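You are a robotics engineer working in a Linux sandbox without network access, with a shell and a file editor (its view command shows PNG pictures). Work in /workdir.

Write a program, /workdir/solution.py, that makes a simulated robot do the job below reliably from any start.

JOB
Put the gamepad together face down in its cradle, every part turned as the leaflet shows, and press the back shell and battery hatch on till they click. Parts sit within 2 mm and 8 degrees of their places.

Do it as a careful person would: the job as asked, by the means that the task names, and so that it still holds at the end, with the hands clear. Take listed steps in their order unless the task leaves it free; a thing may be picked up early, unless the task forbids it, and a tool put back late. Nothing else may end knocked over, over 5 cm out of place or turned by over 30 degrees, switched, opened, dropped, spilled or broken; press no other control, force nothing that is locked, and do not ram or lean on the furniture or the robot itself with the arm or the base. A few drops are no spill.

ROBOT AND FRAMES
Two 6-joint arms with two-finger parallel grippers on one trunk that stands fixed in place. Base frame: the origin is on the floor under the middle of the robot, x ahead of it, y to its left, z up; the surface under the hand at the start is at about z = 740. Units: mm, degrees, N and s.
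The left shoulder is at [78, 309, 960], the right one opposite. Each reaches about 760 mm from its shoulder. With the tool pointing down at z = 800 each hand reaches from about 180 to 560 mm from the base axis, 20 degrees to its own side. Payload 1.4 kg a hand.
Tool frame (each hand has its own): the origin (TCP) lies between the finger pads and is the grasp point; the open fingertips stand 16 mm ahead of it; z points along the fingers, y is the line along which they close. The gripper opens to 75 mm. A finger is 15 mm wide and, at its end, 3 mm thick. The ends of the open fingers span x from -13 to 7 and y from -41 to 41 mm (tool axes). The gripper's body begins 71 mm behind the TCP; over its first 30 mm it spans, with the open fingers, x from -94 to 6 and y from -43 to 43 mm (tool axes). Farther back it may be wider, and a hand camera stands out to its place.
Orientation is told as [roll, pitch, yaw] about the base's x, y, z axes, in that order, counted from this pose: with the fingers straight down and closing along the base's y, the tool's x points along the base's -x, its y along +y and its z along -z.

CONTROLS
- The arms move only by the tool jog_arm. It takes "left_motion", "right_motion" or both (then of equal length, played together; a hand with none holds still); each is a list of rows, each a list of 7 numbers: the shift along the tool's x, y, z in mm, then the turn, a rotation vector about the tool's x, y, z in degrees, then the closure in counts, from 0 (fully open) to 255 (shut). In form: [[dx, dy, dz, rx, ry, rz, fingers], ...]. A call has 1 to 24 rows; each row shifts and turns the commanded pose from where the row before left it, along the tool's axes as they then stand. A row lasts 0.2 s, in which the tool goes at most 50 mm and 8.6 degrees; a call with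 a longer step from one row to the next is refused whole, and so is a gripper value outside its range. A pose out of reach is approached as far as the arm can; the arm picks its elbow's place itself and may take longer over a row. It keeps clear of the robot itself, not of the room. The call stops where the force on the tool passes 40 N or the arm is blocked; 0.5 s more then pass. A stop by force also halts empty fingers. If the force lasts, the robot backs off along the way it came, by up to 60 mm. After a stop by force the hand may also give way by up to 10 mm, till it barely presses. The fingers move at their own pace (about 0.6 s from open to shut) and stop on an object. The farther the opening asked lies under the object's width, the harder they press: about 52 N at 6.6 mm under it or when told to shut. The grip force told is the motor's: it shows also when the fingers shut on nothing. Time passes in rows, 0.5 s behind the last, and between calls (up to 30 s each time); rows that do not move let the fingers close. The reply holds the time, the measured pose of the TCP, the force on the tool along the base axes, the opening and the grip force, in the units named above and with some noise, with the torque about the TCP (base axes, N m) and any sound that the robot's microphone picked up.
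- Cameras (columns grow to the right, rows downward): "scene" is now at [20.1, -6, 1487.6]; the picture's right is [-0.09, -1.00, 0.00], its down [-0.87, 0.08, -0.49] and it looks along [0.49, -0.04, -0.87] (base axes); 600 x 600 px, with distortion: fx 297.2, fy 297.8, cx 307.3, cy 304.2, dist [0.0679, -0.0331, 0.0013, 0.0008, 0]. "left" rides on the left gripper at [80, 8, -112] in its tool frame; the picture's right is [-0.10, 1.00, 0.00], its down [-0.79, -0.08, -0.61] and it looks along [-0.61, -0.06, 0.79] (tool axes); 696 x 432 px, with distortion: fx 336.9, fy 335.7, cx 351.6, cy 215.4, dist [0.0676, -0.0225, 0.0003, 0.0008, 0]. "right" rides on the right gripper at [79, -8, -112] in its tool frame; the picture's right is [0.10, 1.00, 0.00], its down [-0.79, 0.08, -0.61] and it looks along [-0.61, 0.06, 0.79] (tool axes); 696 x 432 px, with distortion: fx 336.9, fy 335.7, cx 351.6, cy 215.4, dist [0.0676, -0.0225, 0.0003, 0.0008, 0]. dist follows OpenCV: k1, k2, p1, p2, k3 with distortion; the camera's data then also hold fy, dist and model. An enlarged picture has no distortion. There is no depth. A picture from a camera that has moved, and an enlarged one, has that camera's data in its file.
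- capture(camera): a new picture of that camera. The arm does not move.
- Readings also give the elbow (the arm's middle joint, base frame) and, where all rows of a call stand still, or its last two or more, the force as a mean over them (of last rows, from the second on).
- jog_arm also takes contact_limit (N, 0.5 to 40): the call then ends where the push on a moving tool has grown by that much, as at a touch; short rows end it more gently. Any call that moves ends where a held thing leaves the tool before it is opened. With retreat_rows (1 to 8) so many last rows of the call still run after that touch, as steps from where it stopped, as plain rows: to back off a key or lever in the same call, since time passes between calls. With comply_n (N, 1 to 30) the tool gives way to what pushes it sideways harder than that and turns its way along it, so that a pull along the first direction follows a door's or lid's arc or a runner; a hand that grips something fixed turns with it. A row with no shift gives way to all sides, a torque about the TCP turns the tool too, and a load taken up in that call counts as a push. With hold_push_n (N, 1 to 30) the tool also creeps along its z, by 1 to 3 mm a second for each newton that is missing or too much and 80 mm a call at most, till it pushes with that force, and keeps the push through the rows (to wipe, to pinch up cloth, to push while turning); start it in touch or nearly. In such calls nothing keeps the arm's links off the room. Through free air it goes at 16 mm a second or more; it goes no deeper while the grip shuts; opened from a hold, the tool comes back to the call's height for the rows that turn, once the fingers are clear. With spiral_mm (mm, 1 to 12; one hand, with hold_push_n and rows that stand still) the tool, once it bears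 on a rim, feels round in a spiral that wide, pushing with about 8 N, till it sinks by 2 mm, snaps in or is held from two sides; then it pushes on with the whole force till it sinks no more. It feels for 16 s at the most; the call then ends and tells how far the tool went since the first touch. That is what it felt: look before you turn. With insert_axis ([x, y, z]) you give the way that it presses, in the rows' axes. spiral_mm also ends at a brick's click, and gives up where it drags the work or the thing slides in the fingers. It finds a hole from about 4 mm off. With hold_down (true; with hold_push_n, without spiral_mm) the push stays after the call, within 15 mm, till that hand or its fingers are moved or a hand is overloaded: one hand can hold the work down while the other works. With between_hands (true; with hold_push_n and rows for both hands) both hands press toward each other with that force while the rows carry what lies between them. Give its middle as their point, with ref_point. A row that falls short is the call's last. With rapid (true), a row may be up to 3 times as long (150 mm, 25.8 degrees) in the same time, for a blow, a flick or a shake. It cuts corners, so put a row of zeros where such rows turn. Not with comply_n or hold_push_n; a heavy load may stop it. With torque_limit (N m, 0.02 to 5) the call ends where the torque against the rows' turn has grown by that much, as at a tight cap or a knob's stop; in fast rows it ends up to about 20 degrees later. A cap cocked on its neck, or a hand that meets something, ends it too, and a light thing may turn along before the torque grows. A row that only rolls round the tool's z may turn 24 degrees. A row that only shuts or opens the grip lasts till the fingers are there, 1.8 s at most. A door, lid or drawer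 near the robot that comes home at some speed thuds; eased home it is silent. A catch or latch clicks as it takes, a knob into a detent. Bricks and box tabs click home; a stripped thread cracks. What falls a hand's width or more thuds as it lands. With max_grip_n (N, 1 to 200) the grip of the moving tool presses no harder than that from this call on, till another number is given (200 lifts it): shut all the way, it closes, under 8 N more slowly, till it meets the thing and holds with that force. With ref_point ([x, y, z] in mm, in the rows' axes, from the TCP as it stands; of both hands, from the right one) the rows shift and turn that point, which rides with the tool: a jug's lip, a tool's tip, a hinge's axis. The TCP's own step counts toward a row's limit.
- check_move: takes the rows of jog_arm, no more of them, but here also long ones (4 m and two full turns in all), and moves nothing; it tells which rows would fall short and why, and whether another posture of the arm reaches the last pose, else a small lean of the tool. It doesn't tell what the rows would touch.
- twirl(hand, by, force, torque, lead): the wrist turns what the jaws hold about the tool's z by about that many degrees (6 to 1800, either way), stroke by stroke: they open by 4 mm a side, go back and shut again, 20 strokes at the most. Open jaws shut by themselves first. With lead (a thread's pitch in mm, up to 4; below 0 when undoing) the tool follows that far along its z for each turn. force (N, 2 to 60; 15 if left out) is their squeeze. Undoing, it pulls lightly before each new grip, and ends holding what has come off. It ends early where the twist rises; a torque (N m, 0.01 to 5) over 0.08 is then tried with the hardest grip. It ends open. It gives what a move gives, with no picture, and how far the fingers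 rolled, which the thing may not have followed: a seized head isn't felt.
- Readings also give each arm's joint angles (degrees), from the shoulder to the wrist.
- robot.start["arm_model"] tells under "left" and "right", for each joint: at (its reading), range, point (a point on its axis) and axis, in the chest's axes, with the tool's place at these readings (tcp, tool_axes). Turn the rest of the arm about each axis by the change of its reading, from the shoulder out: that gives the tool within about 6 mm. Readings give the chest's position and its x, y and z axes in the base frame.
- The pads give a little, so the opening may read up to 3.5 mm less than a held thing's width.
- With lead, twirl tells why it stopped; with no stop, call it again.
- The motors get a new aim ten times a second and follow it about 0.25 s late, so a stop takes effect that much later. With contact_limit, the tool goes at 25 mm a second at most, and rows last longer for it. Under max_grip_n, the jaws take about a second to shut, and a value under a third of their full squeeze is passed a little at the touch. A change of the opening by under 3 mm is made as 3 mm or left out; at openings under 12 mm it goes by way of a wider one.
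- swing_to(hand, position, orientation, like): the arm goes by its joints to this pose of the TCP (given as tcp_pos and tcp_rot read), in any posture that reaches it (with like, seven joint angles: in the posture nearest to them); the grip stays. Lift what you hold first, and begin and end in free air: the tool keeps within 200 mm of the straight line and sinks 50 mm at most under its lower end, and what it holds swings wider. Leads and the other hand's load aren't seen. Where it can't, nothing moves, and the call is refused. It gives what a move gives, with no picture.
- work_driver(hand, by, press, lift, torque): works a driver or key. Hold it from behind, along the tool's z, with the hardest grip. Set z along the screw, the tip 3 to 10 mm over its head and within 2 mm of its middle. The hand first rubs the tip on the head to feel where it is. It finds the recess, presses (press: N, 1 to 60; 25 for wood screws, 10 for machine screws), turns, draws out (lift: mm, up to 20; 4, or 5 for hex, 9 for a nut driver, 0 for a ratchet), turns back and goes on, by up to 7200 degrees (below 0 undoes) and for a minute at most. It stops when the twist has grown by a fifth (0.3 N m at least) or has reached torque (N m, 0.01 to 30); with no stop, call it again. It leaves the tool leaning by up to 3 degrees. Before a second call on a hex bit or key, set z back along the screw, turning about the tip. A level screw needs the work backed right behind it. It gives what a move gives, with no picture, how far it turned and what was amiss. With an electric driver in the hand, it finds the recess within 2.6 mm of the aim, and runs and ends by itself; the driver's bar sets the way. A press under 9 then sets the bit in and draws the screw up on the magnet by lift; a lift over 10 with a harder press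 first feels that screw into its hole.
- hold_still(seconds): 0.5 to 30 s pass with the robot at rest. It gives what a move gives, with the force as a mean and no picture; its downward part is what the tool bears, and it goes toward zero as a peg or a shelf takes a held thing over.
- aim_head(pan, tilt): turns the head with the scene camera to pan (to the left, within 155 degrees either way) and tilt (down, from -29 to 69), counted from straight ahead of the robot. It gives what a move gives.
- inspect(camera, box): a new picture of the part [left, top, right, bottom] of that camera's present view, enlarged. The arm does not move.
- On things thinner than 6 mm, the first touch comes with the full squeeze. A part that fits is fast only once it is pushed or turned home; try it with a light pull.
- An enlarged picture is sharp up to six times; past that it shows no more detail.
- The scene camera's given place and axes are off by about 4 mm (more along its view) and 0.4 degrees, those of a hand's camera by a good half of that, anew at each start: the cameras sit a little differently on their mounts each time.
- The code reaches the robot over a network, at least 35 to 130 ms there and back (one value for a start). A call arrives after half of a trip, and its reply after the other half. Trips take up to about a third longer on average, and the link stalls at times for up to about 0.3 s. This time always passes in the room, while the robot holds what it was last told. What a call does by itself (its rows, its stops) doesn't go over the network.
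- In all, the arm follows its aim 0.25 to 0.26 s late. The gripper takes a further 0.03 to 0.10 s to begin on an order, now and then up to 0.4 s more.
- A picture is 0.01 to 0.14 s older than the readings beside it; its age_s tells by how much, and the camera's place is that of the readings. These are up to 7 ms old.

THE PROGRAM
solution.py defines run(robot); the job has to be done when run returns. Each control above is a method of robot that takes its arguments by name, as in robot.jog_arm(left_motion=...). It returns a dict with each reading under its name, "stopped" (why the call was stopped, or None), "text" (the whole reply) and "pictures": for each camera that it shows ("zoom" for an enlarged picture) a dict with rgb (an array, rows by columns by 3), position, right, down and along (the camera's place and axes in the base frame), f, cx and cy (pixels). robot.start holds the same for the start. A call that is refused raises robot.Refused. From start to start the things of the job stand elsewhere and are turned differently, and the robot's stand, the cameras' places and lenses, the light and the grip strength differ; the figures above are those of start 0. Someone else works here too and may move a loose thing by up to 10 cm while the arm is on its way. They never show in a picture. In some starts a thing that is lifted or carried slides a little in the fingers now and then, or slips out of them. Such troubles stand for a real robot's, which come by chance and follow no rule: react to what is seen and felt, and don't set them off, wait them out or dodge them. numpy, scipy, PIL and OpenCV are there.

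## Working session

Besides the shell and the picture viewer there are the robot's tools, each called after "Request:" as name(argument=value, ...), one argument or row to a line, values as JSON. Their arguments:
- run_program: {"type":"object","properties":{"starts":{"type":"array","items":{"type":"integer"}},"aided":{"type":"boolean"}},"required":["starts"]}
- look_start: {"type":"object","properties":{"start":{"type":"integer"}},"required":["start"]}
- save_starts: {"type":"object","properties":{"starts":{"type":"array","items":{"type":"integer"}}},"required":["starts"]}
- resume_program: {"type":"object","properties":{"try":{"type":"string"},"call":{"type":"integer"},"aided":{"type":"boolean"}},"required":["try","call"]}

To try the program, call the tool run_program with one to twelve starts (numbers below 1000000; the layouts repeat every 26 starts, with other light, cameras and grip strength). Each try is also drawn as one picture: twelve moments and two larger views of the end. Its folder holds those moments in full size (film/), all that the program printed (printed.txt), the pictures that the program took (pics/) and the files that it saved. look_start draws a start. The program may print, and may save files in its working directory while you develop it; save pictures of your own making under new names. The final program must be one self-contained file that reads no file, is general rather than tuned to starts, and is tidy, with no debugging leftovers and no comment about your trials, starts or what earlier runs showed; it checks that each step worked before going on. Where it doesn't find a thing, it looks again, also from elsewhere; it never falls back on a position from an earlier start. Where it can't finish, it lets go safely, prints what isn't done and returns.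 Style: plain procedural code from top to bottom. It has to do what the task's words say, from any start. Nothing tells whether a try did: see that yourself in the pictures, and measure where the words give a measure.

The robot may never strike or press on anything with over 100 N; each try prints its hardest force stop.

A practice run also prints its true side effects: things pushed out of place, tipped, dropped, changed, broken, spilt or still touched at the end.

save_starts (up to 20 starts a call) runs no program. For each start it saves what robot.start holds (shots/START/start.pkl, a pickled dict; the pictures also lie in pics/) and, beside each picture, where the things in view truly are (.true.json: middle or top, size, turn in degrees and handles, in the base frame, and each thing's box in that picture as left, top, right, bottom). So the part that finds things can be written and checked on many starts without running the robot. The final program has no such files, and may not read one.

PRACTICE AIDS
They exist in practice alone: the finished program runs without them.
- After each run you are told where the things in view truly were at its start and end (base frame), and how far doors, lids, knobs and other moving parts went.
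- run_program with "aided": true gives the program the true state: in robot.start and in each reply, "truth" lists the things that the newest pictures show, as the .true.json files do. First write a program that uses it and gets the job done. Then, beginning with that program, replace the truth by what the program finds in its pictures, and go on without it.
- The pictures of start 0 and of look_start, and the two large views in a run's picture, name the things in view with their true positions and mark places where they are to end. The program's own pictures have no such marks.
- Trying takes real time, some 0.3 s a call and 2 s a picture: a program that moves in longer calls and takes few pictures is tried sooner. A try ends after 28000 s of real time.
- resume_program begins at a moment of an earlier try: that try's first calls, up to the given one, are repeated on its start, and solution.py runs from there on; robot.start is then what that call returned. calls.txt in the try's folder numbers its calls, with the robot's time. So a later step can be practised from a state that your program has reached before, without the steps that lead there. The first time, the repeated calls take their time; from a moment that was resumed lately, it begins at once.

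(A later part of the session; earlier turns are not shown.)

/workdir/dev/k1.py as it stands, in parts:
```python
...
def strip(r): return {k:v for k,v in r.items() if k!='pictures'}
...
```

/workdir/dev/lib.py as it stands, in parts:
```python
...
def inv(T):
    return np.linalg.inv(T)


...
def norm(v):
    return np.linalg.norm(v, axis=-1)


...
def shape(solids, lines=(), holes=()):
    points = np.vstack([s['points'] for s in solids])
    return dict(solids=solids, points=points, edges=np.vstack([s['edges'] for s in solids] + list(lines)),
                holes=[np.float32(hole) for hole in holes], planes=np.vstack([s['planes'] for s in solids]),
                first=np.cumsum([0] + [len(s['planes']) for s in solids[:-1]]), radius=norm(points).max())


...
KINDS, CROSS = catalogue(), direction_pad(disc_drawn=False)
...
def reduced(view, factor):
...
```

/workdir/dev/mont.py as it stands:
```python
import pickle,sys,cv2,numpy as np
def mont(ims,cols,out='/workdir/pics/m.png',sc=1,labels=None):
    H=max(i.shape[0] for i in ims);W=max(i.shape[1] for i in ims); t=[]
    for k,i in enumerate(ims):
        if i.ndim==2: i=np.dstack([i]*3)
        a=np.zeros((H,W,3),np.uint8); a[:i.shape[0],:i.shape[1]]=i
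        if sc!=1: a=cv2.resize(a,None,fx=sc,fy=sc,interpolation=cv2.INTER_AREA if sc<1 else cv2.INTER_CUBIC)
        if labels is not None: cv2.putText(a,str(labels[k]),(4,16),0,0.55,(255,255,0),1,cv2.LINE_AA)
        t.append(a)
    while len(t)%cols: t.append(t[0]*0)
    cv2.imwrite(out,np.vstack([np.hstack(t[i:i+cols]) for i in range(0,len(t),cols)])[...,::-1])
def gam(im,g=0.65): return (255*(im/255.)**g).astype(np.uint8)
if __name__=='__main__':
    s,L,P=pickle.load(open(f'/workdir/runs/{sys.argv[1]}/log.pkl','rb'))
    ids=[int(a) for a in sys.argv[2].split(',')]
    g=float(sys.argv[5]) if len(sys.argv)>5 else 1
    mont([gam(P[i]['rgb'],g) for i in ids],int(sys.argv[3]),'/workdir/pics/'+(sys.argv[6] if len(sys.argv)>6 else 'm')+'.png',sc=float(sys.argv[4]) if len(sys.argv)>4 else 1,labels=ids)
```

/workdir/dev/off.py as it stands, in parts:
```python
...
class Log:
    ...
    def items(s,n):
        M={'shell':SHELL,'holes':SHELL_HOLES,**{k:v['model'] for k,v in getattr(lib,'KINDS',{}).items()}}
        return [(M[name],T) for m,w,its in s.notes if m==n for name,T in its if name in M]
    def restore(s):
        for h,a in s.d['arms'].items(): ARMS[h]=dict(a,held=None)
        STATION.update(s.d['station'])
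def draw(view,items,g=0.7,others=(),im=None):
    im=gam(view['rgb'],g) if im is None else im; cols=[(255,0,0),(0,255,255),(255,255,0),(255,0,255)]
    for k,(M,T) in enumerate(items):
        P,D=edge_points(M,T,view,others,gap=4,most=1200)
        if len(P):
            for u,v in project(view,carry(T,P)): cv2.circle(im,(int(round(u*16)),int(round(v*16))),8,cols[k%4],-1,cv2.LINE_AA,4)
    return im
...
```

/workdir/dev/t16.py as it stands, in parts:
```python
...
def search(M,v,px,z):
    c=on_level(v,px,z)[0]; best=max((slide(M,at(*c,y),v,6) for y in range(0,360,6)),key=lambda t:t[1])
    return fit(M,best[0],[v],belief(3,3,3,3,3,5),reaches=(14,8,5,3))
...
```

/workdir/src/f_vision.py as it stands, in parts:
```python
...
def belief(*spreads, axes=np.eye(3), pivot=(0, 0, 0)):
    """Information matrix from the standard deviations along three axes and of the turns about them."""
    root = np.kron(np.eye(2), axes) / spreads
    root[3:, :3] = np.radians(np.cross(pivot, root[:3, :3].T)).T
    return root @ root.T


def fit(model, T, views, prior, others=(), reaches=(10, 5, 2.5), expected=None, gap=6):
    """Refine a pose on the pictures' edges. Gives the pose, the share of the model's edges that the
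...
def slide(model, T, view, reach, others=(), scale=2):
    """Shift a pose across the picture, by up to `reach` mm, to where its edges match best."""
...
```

```bash
cd /workdir; grep -hE "STEP|SEAT|BLOCKED|SLID|dipped|put down|FAILED|STOPPED|TEXT|insert|closed" runs/024_start6/notes.txt | cut -c1-170
```

```text
c59 STEP yellow button
c73 closed 12.10 13.20 force=9.80
c75 insert yellow button cost=1.41 lift=0.00 q=[-42.91 53.62 77.48 51.58 77.59 77.93]
c89 dipped [-0.19 0.22 5.31 -0.3 -0.68 0.93]
c95 SEAT yellow button #41 score=0.50 off=[0.02 0.32 0 0 -0 0.03] free=0.63 free_off=[-0.54 0.87 0.39 5.17 2.04 -4.81]
c95 STEP green button
c107 closed 12.10 13.20 force=14.20
c109 insert green button cost=1.06 lift=0.00 q=[-29.23 53.13 73.65 51.84 92.18 -12.92]
c120 dipped [-0.11 0.15 4.88 -0.19 -0.47 0.45]
c126 SEAT green button #50 score=0.68 off=[-0.43 0.36 -0 0.02 -0.01 0.05] free=0.58 free_off=[-2.39 1.42 3.91 3.73 -3.23 4.47]
c126 STEP red button
c139 closed 12.10 13.20 force=15.30
c141 SLID
c141 insert red button cost=1.48 lift=3.05 q=[-26.24 51.28 79.44 49.28 96.46 -69.83]
c153 dipped [0.34 -0.29 6.8 0.57 -0.2 1.38]
c159 SEAT red button #59 score=0.57 off=[0.13 0.06 0 -0.01 0.02 0.08] free=0.58 free_off=[-1.49 -1.24 4.09 -0.45 2.33 -5.12]
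c159 STEP purple button
c176 closed 12.10 13.20 force=12.70
c178 insert purple button cost=1.78 lift=3.17 q=[-21.09 46.88 90.1 44.04 106.33 -79.53]
c190 dipped [-0.05 0.09 5.96 0.67 0.49 1.93]
c196 SEAT purple button #68 score=0.52 off=[-0.33 -0.35 0 -0.04 0.04 -0.07] free=0.46 free_off=[-1.42 -1.36 4.15 0.48 5.39 5.2]
c196 STEP menu button
c210 closed 8.10 9.00 force=32.40
c212 SLID
c212 insert menu button cost=1.71 lift=3.17 q=[-40.76 55.62 70.05 53.01 93.04 50.7]
c224 dipped [-0.55 0.23 2.34 0.07 0.13 0.5]
c229 SEAT menu button #77 score=0.70 off=[-0.19 0.42 0 0 -0.13 0.17] free=0.72 free_off=[-0.26 0.24 -0.27 -1.09 1.92 -0.25]
c229 STEP menu button
c287 closed 7.90 9.00 force=32.40
c289 insert menu button cost=0.88 lift=0.15 q=[-41.55 55.41 69.01 51.29 96 49.6]
c303 dipped [-0.19 -0.25 4.46 0.3 0.12 0.46]
c306 SLID
c310 SEAT menu button #122 score=0.65 off=[0.09 0.11 0.01 -0.03 -0.12 1.06] free=0.79 free_off=[0.22 0.38 0.7 -3.22 -1.78 1.13]
c310 STEP white button
c325 closed 12.10 13.20 force=14.30
c327 SLID
c327 insert white button cost=3.06 lift=2.98 q=[-33.61 56.02 68.45 50.71 88.49 -47.16]
c336 dipped [0.91 -0.65 8.01 -0.21 -0.39 0.97]
c340 BLOCKED
c355 dipped [0.01 -0.43 7.42 0.46 -0.4 1.83]
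c361 SEAT white button #135 score=0.51 off=[0.24 0.03 0.01 -0.01 0 0.01] free=0.53 free_off=[0.05 -0.03 0.34 -0.36 -0.44 3.03]
c361 STEP direction pad
c373 closed 30.10 31.00 force=10.40
c375 SLID
c375 insert direction pad cost=2.57 lift=3.47 q=[-42.6 51.16 77.88 34.92 78.7 -40.02]
c382 dipped [0.78 -0.41 8.08 -0.2 -0.09 -0.77]
c386 BLOCKED
c393 dipped [0.3 -0.32 7.5 -0.11 -0.04 0.18]
c397 BLOCKED
c407 dipped [1.83 -0.59 7.88 -0.16 -0.14 -0.6]
c411 BLOCKED
c423 dipped [-0.88 -0.01 4.95 0.36 -0.19 -1.08]
c431 SEAT direction pad #153 score=0.66 off=[-0.25 -0.32 0.01 -0.04 -0.19 -0.1] free=0.67 free_off=[-0.27 -0.33 0.04 -0.21 -0.33 -0.76]
c431 STEP shoulder button
c443 closed 11.50 11.80 force=17.60
c445 insert shoulder button cost=2.15 lift=2.78 q=[-32.31 51.23 75.79 46.78 100.06 58.74]
c461 dipped [0.22 -0.38 7.57 0.24 -0.28 0.37]
c467 SEAT shoulder button #162 score=0.67 off=[0.15 0.02 0.01 -0.08 0.18 0.44] free=0.69 free_off=[0.14 0.47 0.58 -0.22 0.39 0.44]
c467 STEP shoulder button
c480 closed 11.50 11.80 force=17.40
c482 insert shoulder button cost=1.93 lift=0.00 q=[-40.23 64.12 51.13 57.09 99.18 50.79]
c497 dipped [0.58 -0.65 8.67 -0.34 -0.38 0.73]
c504 SEAT shoulder button #171 score=0.64 off=[0.01 -0.36 0.02 -0.21 -0.03 0.84] free=0.67 free_off=[0.02 0.22 0.83 -0.35 -0.02 0.8]
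c504 STEP large pad
c517 closed 39.80 40.00 force=9.30
c519 insert large pad cost=1.64 lift=0.00 q=[-28.87 56 68.25 56.16 92.75 -28.23]
c533 dipped [-0.14 0.21 3.2 0.07 -0.2 -0.21]
c537 BLOCKED
c547 dipped [-0.15 0.23 3.06 -0.25 0.23 -0.41]
c554 SEAT large pad #183 score=0.71 off=[-0.12 0.18 0.06 -0.08 -0.27 -0.37] free=0.73 free_off=[-0.35 0.2 0.55 -0.11 0.08 -0.4]
c554 STEP large pad
c569 closed 39.60 40.00 force=10.20
c571 insert large pad cost=1.65 lift=0.00 q=[-40.21 58.86 61.18 51.71 85.76 -38.44]
c581 dipped [0.3 -0.45 6.07 -0.58 0.11 -0.35]
c585 BLOCKED
c592 dipped [-0.16 -0.13 4.72 0 0.06 -0.07]
c598 SEAT large pad #195 score=0.75 off=[-0.57 -0.27 0.04 -0.08 -0.19 -0.04] free=0.75 free_off=[-0.75 -0.26 0.3 -0.11 -0.05 -0.05]
c598 STEP small pad
c611 closed 28.60 29.00 force=10.40
c613 insert small pad cost=1.64 lift=0.00 q=[-40.02 54.86 69.38 51.82 95.71 51.17]
c622 dipped [0.26 0.09 3.71 -0.27 -0.27 0.26]
c628 SEAT small pad #204 score=0.77 off=[-0.1 0.54 0.03 -0.36 0.04 0.3] free=0.78 free_off=[-0.09 0.72 0.33 -0.24 0.09 0.3]
c628 STEP motor
c646 closed 17.50 18.00 force=13.40
c648 SLID
c648 insert motor cost=2.35 lift=0.89 q=[-32.45 37.45 101.41 32.05 86.68 -30.47]
c656 dipped [0.73 -0.54 4.92 -0.22 -0.68 0.88]
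c660 BLOCKED
c665 dipped [1.6 -1.05 5.41 -0.29 -0.52 -0.19]
c669 BLOCKED
c678 dipped [1.95 -0.62 5.03 -0.18 -0.61 0.41]
c682 BLOCKED
c689 dipped [-2.31 0.64 1.5 0.14 -0.19 -0.6]
c694 SEAT motor #222 score=0.60 off=[-0.15 0.22 0.01 -0.05 -0.17 -0.49] free=0.64 free_off=[-0.55 0.25 0.68 -0.12 -0.55 -0.64]
c694 STEP motor
c707 closed 17.60 18.00 force=11.90
c709 insert motor cost=2.31 lift=1.31 q=[34.47 50.78 78.01 52.77 89.14 35.49]
c716 dipped [0.32 0.25 2.35 0.18 0 -0.81]
c722 SEAT motor #231 score=0.62 off=[0.1 0.21 0.02 0.01 -0.19 -0.79] free=0.68 free_off=[-0.29 0.19 0.83 0.19 -0.42 -0.85]
c722 STEP circuit board
c733 closed 23.00 23.80 force=17.30
c735 insert circuit board cost=1.44 lift=0.00 q=[44.53 46.7 82.45 38 103.23 43.38]
c744 dipped [-0.07 -0.02 5.58 -0.05 0.03 0.01]
c750 SEAT circuit board #240 score=0.59 off=[0.02 -0.66 0.04 0.03 -0.35 -0.07] free=0.58 free_off=[-1.17 -0.53 1.14 0.66 0.03 0.5]
c750 STEP back shell
c762 closed 54.50 52.60 force=27.70
c764 insert back shell cost=1.25 lift=0.00 q=[41.3 52.09 69.58 47.98 99.08 41.5]
c780 dipped [-1.04 -0.55 1.97 0 0.19 -0.01]
c784 BLOCKED
c792 dipped [-0.86 -0.37 2.84 0.36 0.46 -0.1]
c800 SEAT back shell #252 score=0.53 off=[0.44 0.35 0.16 -0.2 -1.13 -0.6] free=0.61 free_off=[-1.07 0.31 1.79 0.68 -0.78 0.28]
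```

View /workdir/runs/024_start6/film.png

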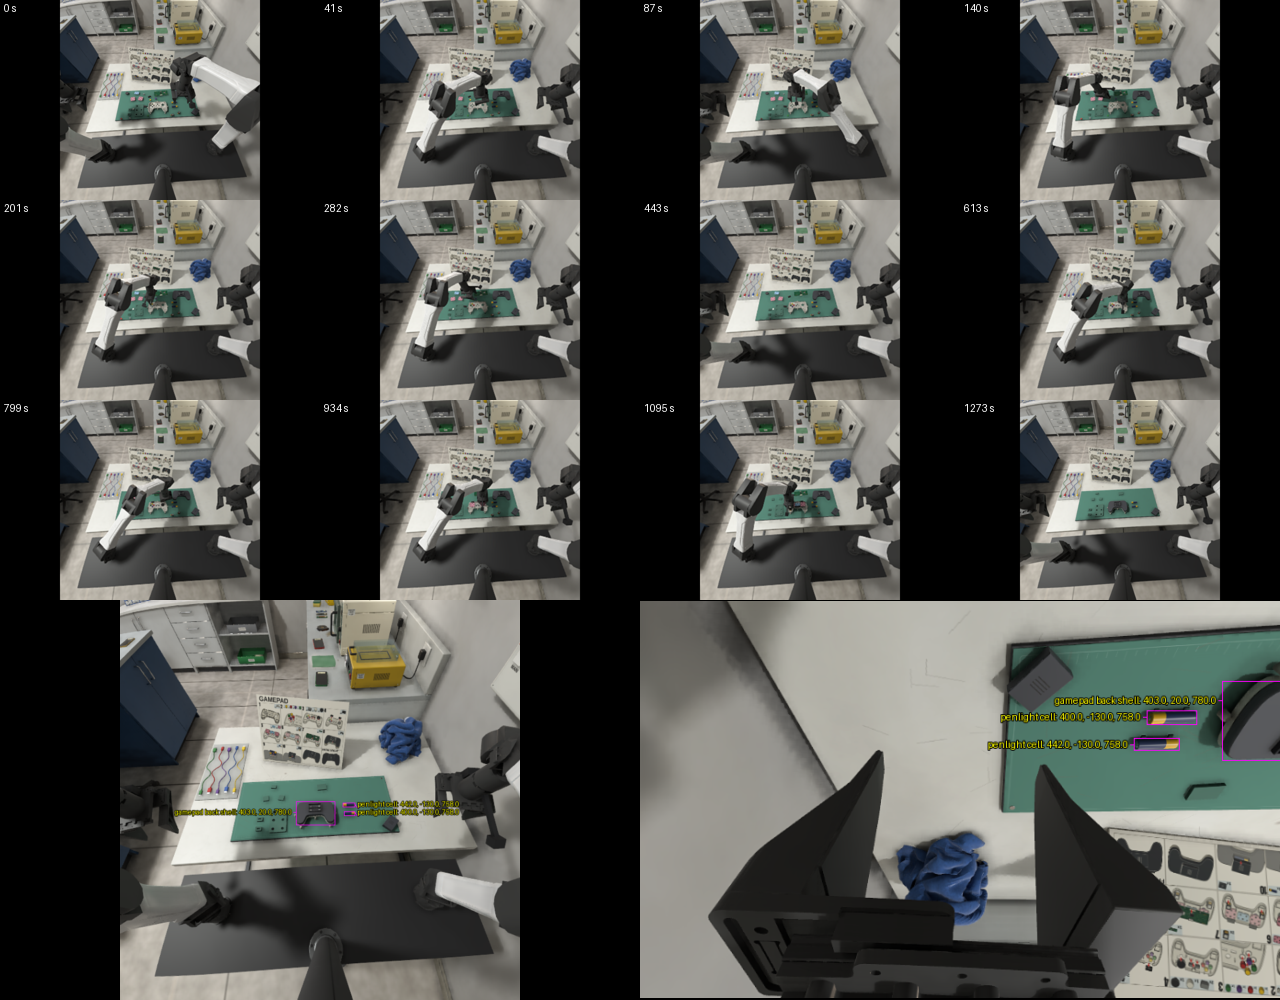

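```bash
cd /workdir; for s in 6 2 3 4; do echo == $s; grep -B3 "SLID" runs/024_start$s/notes.txt | grep -E "held|before" | cut -c1-190; done; echo; grep -B12 FAILED runs/024_start2/notes.txt | grep -v "  step" | cut -c1-200
```

```text
== 6
c138 before closing #53 off=[-0.42 -0.19 -0.7 0.03 0.03 0.07]
c141 held #54 score=0.24 off=[-0.78 0.18 -0.17 -0.1 -0.18 -0.01] free=0.38 slid=[0.35 0.28 -2.32 -0.37 0.75 -0.09]
c209 before closing #71 off=[-1.12 0.58 -1.65 -0.05 0.02 -0.46]
c212 held #72 score=0.42 off=[0.24 -0.03 -0 -0 -0.26 -0.01] free=0.58 slid=[1.27 0.19 -1.43 -0.25 0.74 -0.16]
c306 held #121 score=0.47 off=[0.78 0.16 0.1 -0.02 -0.84 0.05] free=0.63 slid=[-0.65 0.22 0.33 -0.35 -23.89 -0.58]
c324 before closing #126 off=[-1.13 0.4 -1.41 0.15 0.44 -0.75]
c327 held #127 score=0.49 off=[0.05 0.26 -0 -0.2 0.67 0] free=0.66 slid=[0.88 0.35 -1.53 -0.42 0.72 -0]
c372 before closing #138 off=[-0.3 0.32 -1.7 -0.01 0.31 0.26]
c375 held #139 score=0.44 off=[0.99 0.18 0.1 -0.08 -1.46 0.11] free=0.64 slid=[2.85 0.27 -2.81 -0.18 0.44 0.35]
c645 before closing #207 off=[0.37 0.11 1.17 -0.17 -0.21 0.01]
c648 held #208 score=0.46 off=[-1.33 0.13 -0.47 0.07 -1.47 -0.06] free=0.62 slid=[0.62 0.19 -3.18 0.29 -0.37 -0.31]
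== 2
c112 held #47 score=0.20 off=[-1.83 0.39 -0.42 -0.22 -1.19 -0.09] free=0.30 slid=[-0.8 0.49 -2.44 -0.86 0.65 -0.06]
c153 before closing #57 off=[0.7 -0.33 0.47 0.05 0.12 0.08]
c156 held #58 score=0.17 off=[-0.35 0.42 -0 -0.25 -0.72 0.1] free=0.26 slid=[0.35 0.58 -1.41 0.14 -1.21 -0.29]
c213 held #74 score=0.59 off=[1.59 0.24 0.41 -0 -0.3 0.1] free=0.74 slid=[1.9 0.44 -0.18 -0.41 -2.42 0.02]
c235 held #80 score=0.33 off=[2.1 0.53 0.48 -0.03 0.85 0.22] free=0.61 slid=[1.46 0.5 2.28 0.19 -2.85 0.09]
c267 before closing #87 off=[-0.24 -0.24 -0.51 -0.2 0.04 0.22]
c270 held #88 score=0.36 off=[0.72 0.36 0.16 -0.17 0.6 -0] free=0.47 slid=[1.56 0.51 -1.37 -0.4 0.65 -0.17]
== 3
c126 held #49 score=0.44 off=[0.41 0.14 0.13 0.01 0.27 -0.01] free=0.60 slid=[-0.85 0.45 1.56 -0.29 -4.6 -0.03]
c241 held #77 score=0.33 off=[1.77 0.5 0.45 -0.18 0.41 0.07] free=0.47 slid=[-3.59 0.07 -1.54 0.06 -21.46 -0.05]
== 4
c78 before closing #36 off=[-0.81 -0.73 -2.06 -0.38 -0.05 -0.34]
c81 held #37 score=0.13 off=[0.13 -0.08 0.06 0.05 -0.45 -0.01] free=0.28 slid=[1.6 -0.38 -2.81 0.27 -1.47 -0.09]
c114 before closing #45 off=[0.36 -0.11 0.43 -0.18 -0.27 -0.12]
c117 held #46 score=0.21 off=[0.89 -0.24 0.14 0.14 0.79 -0.04] free=0.32 slid=[2.07 -0.41 -2.32 0.24 0.46 0.08]
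c164 before closing #57 off=[-0.46 -0.56 0.41 -0.25 -0.22 -0.14]
c167 held #58 score=0.20 off=[0.36 -0.09 0.08 -0.04 -0.15 0.03] free=0.31 slid=[1.7 -0.34 -2.8 -0.08 -1.57 0.05]
c218 held #71 score=0.35 off=[-0.24 -0.19 0.03 0.11 -1.02 -0.06] free=0.64 slid=[-11.04 -0.45 -5.1 0.51 -36.52 0.13]

c82   sink 6.76
c83   sink 0.57
c84 base #39 support=0.74 off=[0.08 0.08 -0.33 -0.01 -0.02 -0.03] total=[-0.73 0.03 -0.95 -0.27 -0.05 -0]
c84 held #39 score=0.48 off=[1.84 0.33 0.36 -0.06 0.54 0.03] free=0.49 slid=[1.05 0.3 1.14 0.19 -6.84 0.03]
c84 observed [0.45 -0.25 0.92 -0.34 -0.27 0.06]
c88 base #40 support=0.74 off=[0.82 -0.35 1.86 0.01 -0.04 -0.07] total=[0.09 -0.32 0.91 -0.26 -0.09 -0.07]
c88 SEAT yellow button #40 score=0.66 off=[0.06 0.21 -0 0 0 -0.13] free=0.65 free_off=[-0.1 0.44 0.3 1.57 0.72 7.4]
c88 STEP green button
c90   flat score=0.57 free=0.72 tilt=[-0.61 -2.39 0] dz=-1.32
c90 examine green button #41 score=0.72 off=[-4.36 2.92 0.13 0.83 2.23 2.33] T=[239 248.81 747.19 0.83 2.33 10.76] up=[-0.04 0.02 1]
c90 plan green button left True cost=3.20 pick=0.82 lift=2.50 width=13.20 q=[-12.99 29.19 130.38 33.25 93.08 -7.38] lean=[17.43 0.43]
c93 examine green button #42 score=0.09 off=[6.44 3.11 -0.65 1.15 -2.4 -0.24] T=[245.45 251.92 746.54 1.76 -0.17 10.56] up=[0.01 0.03 1]
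c93 FAILED the green button is not where it was
--
c128 plan red button left True cost=1.37 pick=0.87 lift=1.12 width=13.20 q=[-29.18 41.91 93.64 44.46 92.95 -25.07] lean=[5.01 0.01]
c131   flat score=0.37 free=0.39 tilt=[-1.54 0.82 0] dz=-1.03
c131 examine red button #53 score=0.39 off=[0.75 -1.68 -0 -0 -0 4.65] T=[366.91 103.73 767.05 0 0 1.7] up=[-0 0 1]
c131 plan red button left True cost=1.04 pick=0.54 lift=1.12 width=13.20 q=[-28.71 41.69 94.04 44.1 93.27 -29.24] lean=[5 0]
c139 before closing #54 off=[0.19 -0.65 0.74 0.22 0.04 0.1]
c140 closed 0.00 13.20 force=0.00
c143 FAILED the fingers did not close on the red button
--
c674 before closing #192 off=[3.56 0.35 5.1 0.13 -0.51 -0.13]
c675 closed 0.00 52.60 force=45.60
c678 FAILED the fingers did not close on the back shell
```

```bash
cd /workdir; for s in 3 4; do echo == $s; grep -B8 FAILED runs/024_start$s/notes.txt | cut -c1-200; done
```

```text
== 3
c212   step [-1.28 0.46 -0.64 -0.13 0.19 -0] left=0.27 steps=[0 0.07 0 0.28 0 0]
c213   step [0.79 -0.41 -0.55 -0.3 -0.25 -0.02] left=0.27 steps=[0 0.08 0 -0.28 0 0]
c214   step [0.25 -0.17 -0.53 -0.23 -0.09 -0.02] left=0.20 steps=[0 0.05 0 0 0 0]
c215   step [-2.57 1.08 -5.58 0.14 0.73 0.12] left=0.28 steps=[0 0.71 0 0 0 0.6]
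c216   step [-2.19 0.94 -6.11 0.16 0.83 0.51] left=0.19 steps=[0 0.77 0 0 0 0]
c217   step [0.11 0.01 -0.01 -0.11 0.13 0.51] left=0.18 steps=[0 -0 0 0 0 0]
c218 before closing #72 off=[-0.46 0.12 -0.29 0.11 -0.12 -0.58]
c219 closed 0.00 13.20 force=9.10
c222 FAILED the fingers did not close on the purple button
--
c236 before closing #75 off=[0.46 -0.16 -0.6 -0.25 0.19 0.08]
c237 closed 14.30 15.00 force=12.40
c239 held #76 score=0.31 off=[1.75 0.5 0.47 -0.14 0.72 0.05] free=0.33 slid=[1.51 0.53 0.88 -0.33 1.18 -0.02]
c239 insert menu button cost=2.06 lift=0.00 q=[-38.6 65.85 47.31 54.77 82.92 -36.49]
c241 base #77 support=0.66 off=[-1.05 0.34 -0.82 -0.05 0.09 0.22] total=[-1.05 0.34 -0.82 -0.05 0.09 0.22]
c241 held #77 score=0.33 off=[1.77 0.5 0.45 -0.18 0.41 0.07] free=0.47 slid=[-3.59 0.07 -1.54 0.06 -21.46 -0.05]
c241 SLID
c241 observed [5.97 -0.3 17.92 0.02 -22.23 0.05]
c241 FAILED a pose is out of reach
== 4
c138 STEP red button
c141   flat score=0.61 free=0.61 tilt=[-0.96 -1.67 0] dz=0.30
c141 examine red button #52 score=0.61 off=[-4.35 1.03 -0.02 0.25 -0.26 -0.61] T=[335.7 160.41 747.05 -0 0.01 -0.6] up=[-0 -0 1]
c141 plan red button right True cost=4.65 pick=2.95 lift=2.10 width=13.20 q=[57.64 65.35 54.26 43.46 88.09 4] lean=[-20 0]
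c146   flat score=0.29 free=0.57 tilt=[0.61 -0.42 0] dz=-5.65
c146 examine red button #53 score=0.57 off=[6.94 6.27 0.04 -0.62 0.39 -4.31] T=[342.64 166.68 747.09 -0.63 0.4 -4.91] up=[-0.01 -0.01 1]
c146 plan red button right True cost=5.30 pick=3.19 lift=2.39 width=13.20 q=[58.53 63.67 58.36 37.96 96.36 22.48] lean=[-24.28 -0.19]
c149 examine red button #54 score=0.25 off=[-1.35 -3.88 6.3 2.23 -1.48 -6.78] T=[341.29 162.8 753.39 1.69 -0.95 -11.69] up=[0.01 0.03 1]
c149 FAILED the red button is not where it was
--
c224 dipped [-2.17 0.4 13.25 -8.85 -23.06 2.88]
c224   sink 13.25
c225   sink 12.55
c226   sink 12.05
c228 base #72 support=0.26 off=[-1.92 -0.42 -1.55 -0.02 -0.07 0.08] total=[-3.13 -0.16 -1.6 0.04 -0.09 -0.23]
c228 held #72 score=0.17 off=[-0.54 -0.01 -0.21 -0.01 -0.5 0.01] free=0.22 slid=[0.16 0.84 -3.81 -0.32 -23.3 -0.04]
c228 observed [-0.25 -1.01 11.72 -9.58 -23.55 2.89]
c228 BLOCKED
c229 FAILED a pose is out of reach
```

```bash
cd /workdir/dev; cat > mm.py <<'EOF'
from off import *
# usage: mm.py cols scale run:ids run:ids ... (id with r suffix = raw)
ims=[];labs=[]
for a in sys.argv[3:]:
    run,ids=a.split(':'); L=Log(run if '_' in run else run.replace('.','_start'))
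    for i in ids.split(','):
        raw=i.endswith('r'); i=i.rstrip('r')
        for n in range(int(i.split('-')[0]),int(i.split('-')[-1])+1):
            ims.append(draw(L[n],[] if raw else L.items(n))); labs.append(f"{run[-2:]}:{n}")
H=max(i.shape[0] for i in ims); W=max(i.shape[1] for i in ims)
mont([cv2.copyMakeBorder(i,0,H-i.shape[0],0,W-i.shape[1],0) for i in ims],int(sys.argv[1]),sc=float(sys.argv[2]),labels=labs)
EOF
python3 mm.py 3 0.6 024.6:53,54,55,138,139,207 024.4:36,37,71 024.3:72,76,77
```

```text
(no output)
```

View /workdir/pics/m.png

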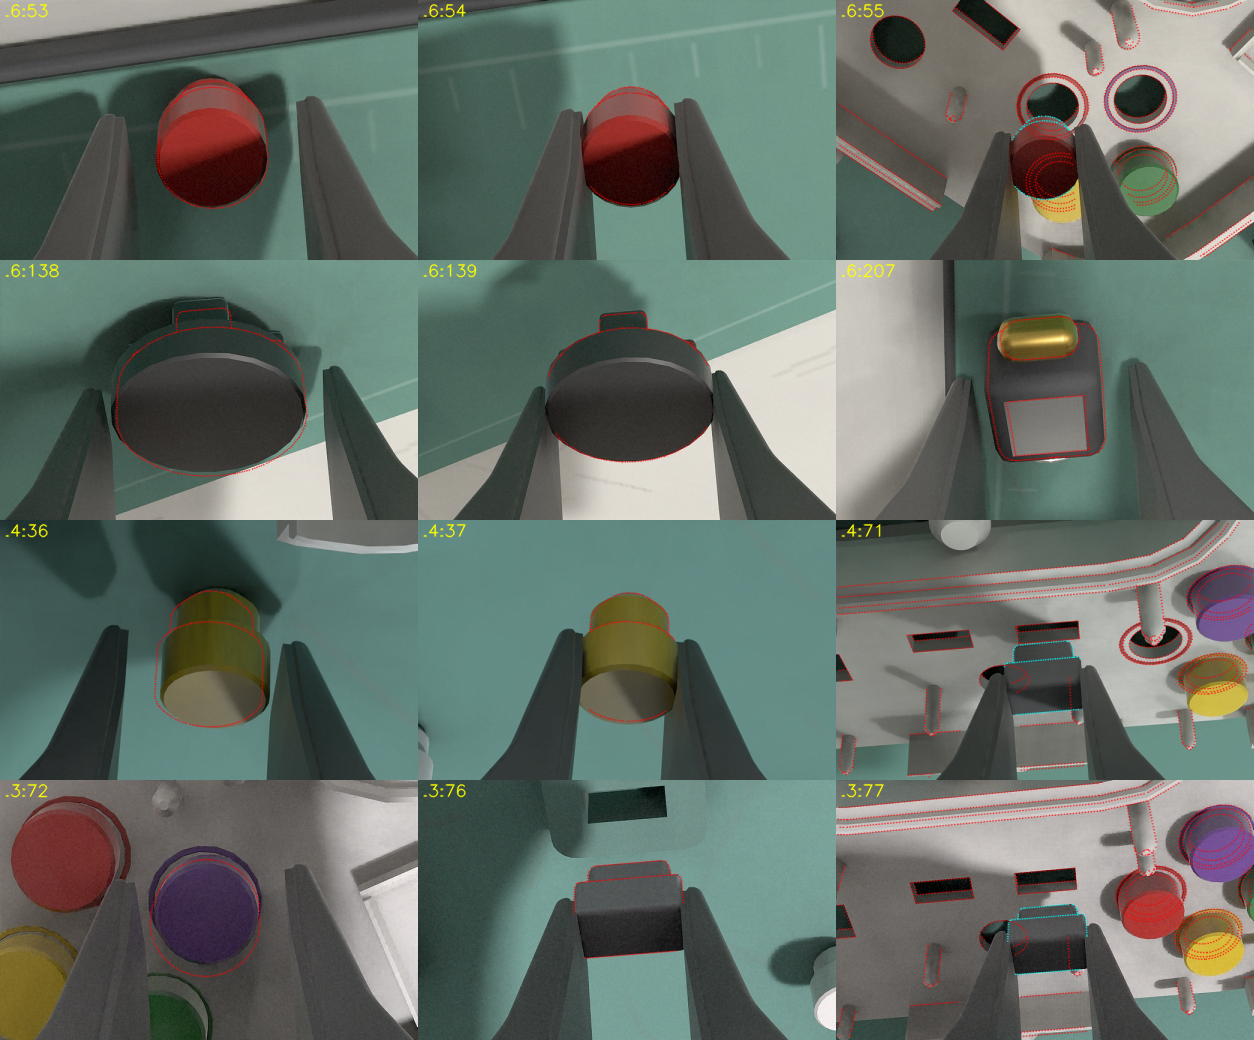

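```bash
cd /workdir/dev; cat > an24.py <<'EOF'
from off import *
for run in ['024_start6','024_start2','024_start4','024_start3']:
    L=Log(run); L.restore(); print(run)
    for k,(n,w,its) in enumerate(L.notes):
        if w[0]=='before closing' and k+1<len(L.notes) and L.notes[k+1][1][0]=='held':
            name,T=its[0]; K=KINDS[name]; out=[]
            for m,P in ((n,T),(L.notes[k+1][0],L.notes[k+1][2][0][1])):
                v=L[m]; tl=v['tool']; pr=belief(5,5,5,0.5,0.5,0.5 if 'button' in name and name[:4] not in('menu','shou') else 2)
                Q=slide(K['model'],P,reduced(v,3),3)[0]
                Q,s,_=fit(K['model'],Q,[v],pr,(),(12,8,5,3,2.5),gap=3)
                ray=P[:3,3]-v['pose'][:3,3]; ray/=norm(ray)
                out+=[f"s={s:.2f}",(inv(tl)@Q)[:3,3].round(1)]
                if m==n: out+=['pred',(inv(tl)@T)[:3,3].round(1),'along %.1f'%((Q-T)[:3,3]@ray)]; a=(inv(tl)@Q)[:3,3]
            print(f'{name[:9]:9}',n,*out,'moved',((inv(tl)@Q)[:3,3]-a).round(1))
EOF
python3 an24.py; grep -h -B1 "NOT SEATED" ../runs/024*/notes.txt | cut -c1-200
```

```text
024_start6
yellow bu 35 s=0.62 [ 0.2  1.5 19.2] pred [ 0.8  0.6 18.2] along 1.2 s=0.71 [-0.   0.1 18.6] moved [-0.2 -1.4 -0.7]
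green but 44 s=0.65 [ 2.9  0.5 17.8] pred [ 1.1 -0.2 18.6] along -1.7 s=0.67 [ 2.3  0.2 16.7] moved [-0.6 -0.3 -1.1]
red butto 53 s=0.77 [ 2.4  0.1 14.8] pred [ 1.2  0.2 16.4] along -1.9 s=0.73 [ 1.9  0.3 13.5] moved [-0.5  0.2 -1.3]
purple bu 62 s=0.66 [ 0.4  0.8 18.4] pred [ 0.4  0.7 18.2] along 0.1 s=0.74 [ 0.5  0.2 18.4] moved [ 0.  -0.6  0. ]
menu butt 71 s=0.53 [ 3.2  0.1 13.8] pred [ 2.1  1.2 14.9] along -1.5 s=0.66 [ 3.6  0.2 13. ] moved [ 0.4  0.1 -0.8]
menu butt 116 s=0.81 [ 4.1  0.3 15.6] pred [ 2.5  0.  16.7] along -1.8 s=0.74 [ 4.1  0.3 15.6] moved [-0. -0.  0.]
white but 126 s=0.78 [ 2.2  1.4 14.3] pred [ 1.3  0.8 15.7] along -1.6 s=0.73 [ 2.3  0.4 13.9] moved [ 0.1 -1.1 -0.4]
direction 138 s=0.73 [ 5.7 -0.4 13.6] pred [ 2.9 -0.1 16.3] along -3.8 s=0.65 [ 5.   0.2 14.7] moved [-0.7  0.7  1.1]
shoulder  156 s=0.75 [ 1.8  0.2 12.7] pred [ 1.1  0.6 14.3] along -1.6 s=0.75 [ 1.7  0.3 12.6] moved [-0.1  0.1 -0.1]
shoulder  165 s=0.75 [ 3.5  1.  12. ] pred [ 1.9  0.3 12.6] along -1.4 s=0.77 [ 3.3  0.3 12. ] moved [-0.2 -0.7  0. ]
large pad 174 s=0.87 [ 3.7  0.6 10.3] pred [ 2.   1.4 11.4] along -1.8 s=0.85 [4.  0.4 9.7] moved [ 0.3 -0.3 -0.6]
large pad 186 s=0.87 [ 3.5  0.4 10.1] pred [ 1.9  0.9 11.5] along -2.0 s=0.85 [ 3.5  0.2 10.1] moved [-0.1 -0.2  0. ]
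small pad 198 s=0.88 [2.2 0.5 9.8] pred [ 1.7  0.9 11.3] along -1.6 s=0.86 [2.2 0.3 9.8] moved [-0.1 -0.3  0.1]
motor     207 s=0.72 [ 3.8 -0.7 12.4] pred [ 2.4 -0.4 14.6] along -2.7 s=0.65 [ 2.8  0.2 11.6] moved [-1.   0.9 -0.7]
motor     225 s=0.60 [ 2.9 -0.8 13.3] pred [ 1.7 -0.1 14.2] along -1.4 s=0.56 [ 2.6  0.9 12.6] moved [-0.3  1.7 -0.8]
circuit b 234 s=0.73 [-16.4  -0.1  24.6] pred [-17.3  -0.   24.8] along -0.7 s=0.56 [-15.2   0.6  24.2] moved [ 1.2  0.7 -0.5]
back shel 243 s=0.57 [ 3.6  0.7 33.1] pred [ 4.  -0.1 31.9] along 1.2 s=0.57 [ 3.5  0.5 33.2] moved [-0.2 -0.1  0.1]
024_start2
yellow bu 34 s=0.75 [ 4.9  0.3 17.3] pred [ 2.3  0.1 17.7] along -1.7 s=0.65 [ 4.7  0.5 17. ] moved [-0.2  0.2 -0.2]
red butto 45 s=0.70 [ 2.3  0.5 18.9] pred [ 0.2  0.3 19.6] along -1.8 s=0.62 [-1.   0.5 17.8] moved [-3.3  0.  -1.1]
purple bu 57 s=0.58 [ 6.   1.1 18.2] pred [ 4.4  0.6 18.5] along -1.1 s=0.59 [ 5.2  0.6 16.4] moved [-0.8 -0.5 -1.8]
menu butt 69 s=0.68 [ 2.8  0.9 16.6] pred [ 0.4 -0.3 17. ] along -1.7 s=0.72 [ 2.7  0.4 16.4] moved [-0.1 -0.5 -0.3]
menu butt 78 s=0.58 [ 3.4 -0.  15.6] pred [ 2.1  0.5 15.7] along -0.7 s=0.54 [ 3.2  0.5 15.5] moved [-0.2  0.6 -0.1]
white but 87 s=0.72 [ 4.5  0.1 14.6] pred [ 1.9  0.4 16.1] along -2.6 s=0.59 [ 3.7  0.5 14.3] moved [-0.8  0.4 -0.3]
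direction 96 s=0.55 [ 5.8  1.1 18.5] pred [ 4.5  0.5 18.4] along -0.6 s=0.61 [ 5.6  0.5 18.6] moved [-0.2 -0.6  0.1]
shoulder  105 s=0.64 [ 3.3  2.  12.8] pred [ 1.5  0.6 13.7] along -1.8 s=0.24 [ 3.4  3.9 12.8] moved [0.1 1.9 0. ]
shoulder  114 s=0.69 [ 2.7  1.3 12.2] pred [ 2.   0.4 12. ] along -0.3 s=0.66 [ 2.6  0.5 12.3] moved [-0.1 -0.7  0.1]
large pad 123 s=0.86 [ 2.  -0.  11.6] pred [ 1.3 -0.1 11.8] along -0.6 s=0.85 [ 2.1  0.5 10.9] moved [ 0.   0.5 -0.7]
large pad 132 s=0.84 [ 2.7  0.1 13. ] pred [ 2.1 -0.  12.9] along -0.3 s=0.85 [ 2.8  0.5 12.4] moved [ 0.1  0.4 -0.6]
small pad 141 s=0.87 [ 2.9  0.3 12.2] pred [ 2.1  1.1 11.6] along 0.1 s=0.82 [ 3.   0.5 11. ] moved [ 0.1  0.2 -1.1]
motor     150 s=0.73 [ 3.5  0.8 14. ] pred [ 1.9  0.9 15.1] along -1.8 s=0.70 [ 3.8  0.5 13.6] moved [ 0.2 -0.3 -0.4]
motor     159 s=0.46 [ 2.6 -4.8 17.5] pred [ 1.9 -3.7 16.4] along 0.5 s=0.57 [ 3.1 -2.9 16.7] moved [ 0.5  1.9 -0.7]
circuit b 183 s=0.68 [ 3.4  0.6 11.8] pred [ 1.8  0.8 13.3] along -2.0 s=0.74 [ 3.4  0.4 11.6] moved [ 0.1 -0.2 -0.3]
024_start4
yellow bu 36 s=0.65 [ 4.8  1.  13.1] pred [ 2.7  0.5 16.4] along -3.8 s=0.69 [ 4.8 -0.5 12.6] moved [ 0.1 -1.5 -0.5]
green but 45 s=0.66 [ 6.3 -0.3 15. ] pred [ 3.9  0.2 17.9] along -3.8 s=0.67 [ 6.1 -0.4 15.3] moved [-0.2 -0.1  0.4]
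purple bu 57 s=0.57 [ 6.3  0.1 16. ] pred [ 4.1  0.5 18.6] along -3.3 s=0.67 [ 6.3 -0.4 14.9] moved [-0.  -0.5 -1.1]
menu butt 67 s=0.70 [ 4.7  0.1 19.2] pred [ 4.7  0.1 18.3] along 0.8 s=0.69 [ 4.3 -0.2 18.4] moved [-0.3 -0.3 -0.8]
024_start3
yellow bu 35 s=0.76 [ 2.7  0.3 17.7] pred [ 1.4  0.  16.2] along 0.6 s=0.75 [ 2.1  0.5 15.3] moved [-0.6  0.2 -2.5]
green but 44 s=0.65 [ 0.7 -0.6 16.9] pred [ 0.7  0.2 16.7] along 0.1 s=0.69 [ 0.6  0.4 16. ] moved [-0.1  1.  -0.9]
red butto 53 s=0.74 [ 3.4  0.4 15.4] pred [ 1.7 -0.7 15.5] along -1.0 s=0.72 [ 3.4  0.4 14.8] moved [-0.   0.1 -0.6]
purple bu 63 s=0.73 [-0.6  0.7 17.8] pred [ 0.8  0.9 17.2] along 1.3 s=0.76 [-0.4  0.5 17.3] moved [ 0.2 -0.3 -0.5]
menu butt 75 s=0.67 [ 4.9  0.3 17.4] pred [ 3.1  0.2 16.7] along -0.3 s=0.72 [ 4.8  0.6 17.3] moved [-0.   0.2 -0.1]
c126 SEAT red button #51 score=0.40 off=[-0.22 -0.12 -0 -0.02 -0 -0.02] free=0.64 free_off=[0.12 0.46 0.21 0.84 0.59 -5.25]
c126 NOT SEATED
--
c205 SEAT purple button #69 score=0.35 off=[-0.08 0.02 0 -0 -0 -0.07] free=0.53 free_off=[-0.49 -0.51 4.19 -2.24 -3.27 0.6]
c205 NOT SEATED
```

```bash
cd /workdir/dev; cat > fin.py <<'EOF'
import sys,glob,re
for f in sorted(glob.glob(f'/workdir/runs/{sys.argv[1]}*/notes.txt')):
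    print(f.split('/')[-2]); name='';last={}
    for l in open(f):
        w=l.split()
        if len(w)<2 or not l.startswith('c'): continue
        if w[1]=='insert': name=' '.join(w[2:4])[:10]; lift=re.search(r'lift=(\S+)',l)[1]; sinks=[]
        if w[1]=='sink': sinks.append(w[2])
        if w[1]=='observed': last['o']=l[l.index('['):].strip()
        if w[1]=='base': last['b']=last.get('b2'); last['b2']=re.search(r'total=\[(\S+ \S+ \S+)',l)[1]
        if w[1]=='held': last['h']=re.search(r'off=\[(\S+ \S+ \S+)',l)[1]
        if w[1] in('BLOCKED','SEAT'): print(f"{w[0]:5}{name:10} {w[1][:4]} lift {lift} obs {last['o']} base {last['b' if w[1]=='SEAT' else 'b2']} | sink {' '.join(sinks)}"); sinks=[]
EOF
python3 fin.py 024
```

```text
024_start2
c88  yellow but SEAT lift 0.00 obs [0.45 -0.25 0.92 -0.34 -0.27 0.06] base -0.73 0.03 -0.95 | sink 6.76 0.57
c126 red button SEAT lift 0.00 obs [0.5 -0.25 0.93 -0.01 0.52 0.72] base -0.86 -0.14 -0.81 | sink 5.51 -0.06
c169 purple but BLOC lift 4.69 obs [0.4 -0.45 6.66 0.5 -0.38 -1.15] base -1.01 0.31 -1.38 | sink 1.44 1.24 1.01
c185 purple but SEAT lift 4.69 obs [-0.51 0.2 6.06 -0.06 -0.44 -1.67] base -1.33 0.01 -1.09 | sink 0.95 0.56
c217 menu butto SEAT lift 0.19 obs [-0.03 -0.2 1.04 -3.67 -0.68 -0.1] base -1.03 1.24 0.01 | sink 4.71 -0.65
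c254 menu butto SEAT lift 0.75 obs [-0.1 0.43 1.7 -0.31 -0.77 0.59] base -0.56 0.4 -0.54 | sink 3.21 0.18
c284 white butt SEAT lift 2.00 obs [-0.41 -0.02 3.27 0.06 0.15 -0.74] base -0.8 0.28 -0.5 | sink 3.00 0.27
c321 direction  SEAT lift 0.00 obs [-0.16 -0.02 -0.39 -0.18 -0.1 0.47] base -0.42 0.32 -0.33 | sink 5.39 1.72 -1.21
c361 shoulder b SEAT lift 1.54 obs [0.13 -0.2 1.41 -1.78 -0.52 0.05] base -1.27 1.36 -0.04 | sink 6.62 1.28 -0.54
c393 shoulder b SEAT lift 0.00 obs [-0.24 0.17 -0.6 -0.71 0.24 -0.37] base -0.02 0.2 0.24 | sink 9.39 1.62 0.72
c421 large pad  SEAT lift 0.00 obs [-0.12 -0.19 1.04 -0.15 0.02 -0.64] base -1.34 0.37 -0.57 | sink 3.63 -0.05
c448 large pad  SEAT lift 0.00 obs [0.51 -0.61 0 0.09 -0.28 -0.19] base -0.82 -0.18 0.04 | sink 5.11 -0.99
c481 small pad  SEAT lift 0.00 obs [0.2 -0.03 1.4 -0.28 -0.11 0.64] base -1.24 0.85 -0.36 | sink 3.19 0.65
c514 motor cost SEAT lift 0.00 obs [0.44 -0.26 0.25 -0.35 0.16 0.68] base -0.13 1.67 0.36 | sink -0.41
c546 motor cost BLOC lift 1.92 obs [0.78 0.95 3.87 0.35 0.02 -0.05] base -1.51 -0.19 -0.54 | sink 1.56 1.43 1.13
c560 motor cost BLOC lift 1.92 obs [1.54 2.07 4.68 0.44 0.04 0.83] base -1.01 -0.21 -0.8 | sink 2.76 2.53 2.33
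c576 motor cost BLOC lift 1.92 obs [2.54 1.55 4.58 0.09 -0.3 0.29] base -0.92 -0.59 -0.69 | sink 2.82 2.25 2.05
c590 motor cost BLOC lift 1.92 obs [-0.54 0.77 3.69 0.31 0.28 1.02] base -1.25 0.17 -0.62 | sink 2.16 1.67 1.18
c599 motor cost BLOC lift 1.92 obs [0.68 2.21 4.54 0.52 -0.04 -0.06] base -0.92 -0.5 -0.84 | sink 3.09 2.46 2.32
c617 motor cost SEAT lift 1.92 obs [0.48 -0.42 1.26 0.6 0.21 0.84] base -0.61 -0.77 -0.5 | sink 1.42 -1.17
c652 circuit bo SEAT lift 1.28 obs [-0.52 0.47 2.55 0.23 0.23 -0.04] base -0.67 0 -1.05 | sink 5.42 0.45
024_start3
c96  yellow but SEAT lift 0.78 obs [-0.78 0.39 0.72 -1 1.22 -2.38] base -1.04 0.93 -0.89 | sink 4.16 -0.37
c130 green butt SEAT lift 3.24 obs [-0.63 -0.15 0.39 -3.19 3.27 -2] base -1.89 0.93 -0.92 | sink 2.32 -1.44
c164 red button SEAT lift 1.05 obs [-0.05 0.33 2.04 -0.03 0.23 0.22] base -2.33 0.32 -1.89 | sink 4.18 0.75 0.75
c205 purple but SEAT lift 4.30 obs [-0.43 0.37 5.06 -0.07 1.02 1.59] base -2.64 0.18 -1.86 | sink 0.83 0.49
024_start4
c100 yellow but SEAT lift 3.97 obs [0.05 -0.33 3.05 0.18 -0.14 -0.08] base 0.67 0.65 0.5 | sink 2.64 -1.49
c138 green butt SEAT lift 1.31 obs [-0.74 -1.02 0.98 0.48 -0.54 -0.3] base -1.23 0.99 0.32 | sink 2.47 -1.02
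c189 purple but SEAT lift 3.84 obs [-0.4 -0.61 3.08 0.63 -0.52 -2.06] base -0.83 1.13 -0.12 | sink 1.69 0.74 -1.55
c228 menu butto BLOC lift 0.00 obs [-0.25 -1.01 11.72 -9.58 -23.55 2.89] base -3.13 -0.16 -1.6 | sink 13.25 12.55 12.05
024_start6
c95  yellow but SEAT lift 0.00 obs [-0.4 0.23 1.17 -0.72 -1.04 1.01] base -0.49 0.9 0.12 | sink 5.31 0.57
c126 green butt SEAT lift 0.00 obs [0.23 0.1 1 -0.53 -1.46 0.28] base -0.81 0.36 -0.17 | sink 4.88 0.36
c159 red button SEAT lift 3.05 obs [0.09 -0.09 2.31 0.6 -0.09 1.33] base -0.68 0.37 -0.6 | sink 3.74 -0.95
c196 purple but SEAT lift 3.17 obs [0.95 -0.28 3.56 0.9 0.2 1.78] base -0.97 0.18 -0.47 | sink 2.79 0.47
c229 menu butto SEAT lift 3.17 obs [-0.35 0.53 2.66 -0.1 0.03 0.47] base -0.82 0.38 0.13 | sink -0.83
c310 menu butto SEAT lift 0.15 obs [0.1 -1.79 -0.03 -24.04 -0.63 1.13] base 0.04 0.35 0.07 | sink 4.31 1.28 -0.69
c340 white butt BLOC lift 2.98 obs [1.68 -0.93 8.6 -0.29 -0.31 1.03] base -0.43 -0.15 -0.97 | sink 5.02 4.68 4.49
c361 white butt SEAT lift 2.98 obs [-0.97 -0.13 2.81 0.45 0.22 1.82] base 0.26 0.97 -0.29 | sink 4.44 -0.84
c386 direction  BLOC lift 3.47 obs [0.66 -0.66 5.47 -0.12 -0.18 -0.86] base 0.13 0.22 -0.49 | sink 4.61 1.52 1.32
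c397 direction  BLOC lift 3.47 obs [0.58 -0.73 5.48 -0.18 0.32 -0.03] base 0.11 -0.03 -0.39 | sink 4.03 1.14 0.94
c411 direction  BLOC lift 3.47 obs [3.07 -1.85 7.04 -0.35 -0.38 -0.54] base 0.12 0.2 -0.49 | sink 4.41 2.41 2.41
c431 direction  SEAT lift 3.47 obs [-0.47 -0.33 2.48 0.43 -0.11 -1.02] base 0.36 0.43 -0.18 | sink 1.48 1.18 1.18
c467 shoulder b SEAT lift 2.78 obs [0.42 -0.84 3.45 -0.02 -0.61 0.25] base 0.41 1.08 -0.05 | sink 4.79 0.18
c504 shoulder b SEAT lift 0.00 obs [0.6 -0.77 -0.6 -0.58 -0.54 0.85] base 0.43 -0.14 0.12 | sink 8.67 1.98 -1.23
c537 large pad  BLOC lift 0.00 obs [0.61 -0.41 2.31 -0.02 -0.4 -0.13] base -0.39 0.83 -0.37 | sink 3.20 1.89 1.80
c554 large pad  SEAT lift 0.00 obs [0.32 0.15 -0.25 -0.33 -0.05 -0.37] base -0.67 0.33 -0.26 | sink 3.06 2.04 -0.55
c585 large pad  BLOC lift 0.00 obs [1.13 -0.89 2.87 -0.69 0.07 -0.3] base 0.11 0.33 -0.56 | sink 6.07 2.36 2.17
c598 large pad  SEAT lift 0.00 obs [-0.21 -0.51 0.83 0.07 0.04 -0.19] base 0.72 0.65 -0.07 | sink 4.72 0.03
c628 small pad  SEAT lift 0.00 obs [-0.16 0.31 -0.33 -0.42 -0.4 0.3] base -0.23 0.07 -0.23 | sink 3.71 -0.99
c660 motor cost BLOC lift 0.89 obs [1.51 -0.88 5.06 -0.16 -0.67 0.92] base -1.2 0.2 -1.11 | sink 4.03 3.74 3.54
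c669 motor cost BLOC lift 0.89 obs [1.77 -1.1 5.17 -0.28 -0.51 -0.16] base -1.16 0.02 -1.24 | sink 4.52 4.22 4.02
c682 motor cost BLOC lift 0.89 obs [2.8 -0.91 5.11 -0.16 -0.42 0.43] base -1.07 0.28 -1.28 | sink 4.14 3.84 3.64
c694 motor cost SEAT lift 0.89 obs [-1.51 0.3 1.56 0.01 -0.05 -0.7] base -0.67 0.8 -0.77 | sink 0.61
c722 motor cost SEAT lift 1.31 obs [0.59 0.23 1.04 0.16 -0.26 -0.89] base -2.18 -0.07 -0.63 | sink 1.05 -0.28
c750 circuit bo SEAT lift 0.00 obs [-0.4 -0.57 0.43 -0.22 -0.04 -0.15] base -0.13 -0.54 -0.32 | sink 5.58 -0.00
c784 back shell BLOC lift 0.00 obs [-0.6 0.06 1.55 0.19 -0.33 0.51] base 0.49 -0.93 -0.46 | sink 1.97 1.87 1.67
c800 back shell SEAT lift 0.00 obs [-1.2 -0.38 0.95 0.38 0.29 0.04] base 0.89 -0.27 0.24 | sink 2.84 2.34 2.24
```

```bash
cd /workdir/dev; grep -B3 BLOCKED ../runs/024_start6/notes.txt | grep held | cut -c1-18 | tr '\n' ' '; echo; grep -B3 BLOCKED ../runs/024_start2/notes.txt | grep held | cut -c1-18| tr '\n' ' '; python3 mm.py 3 0.6 024.6:212r,221r,222,251r,252r,252 024.2:163r,166r,178r
```

```text
c340 held #131 sco c386 held #143 sco c397 held #146 sco c411 held #149 sco c537 held #179 sco c585 held #191 sco c660 held #212 sco c669 held #215 sco c682 held #218 sco c784 held #248 sco 
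c169 held #62 scor c546 held #164 sco c560 held #167 sco c576 held #170 sco c590 held #173 sco c599 held #176 sco 
```

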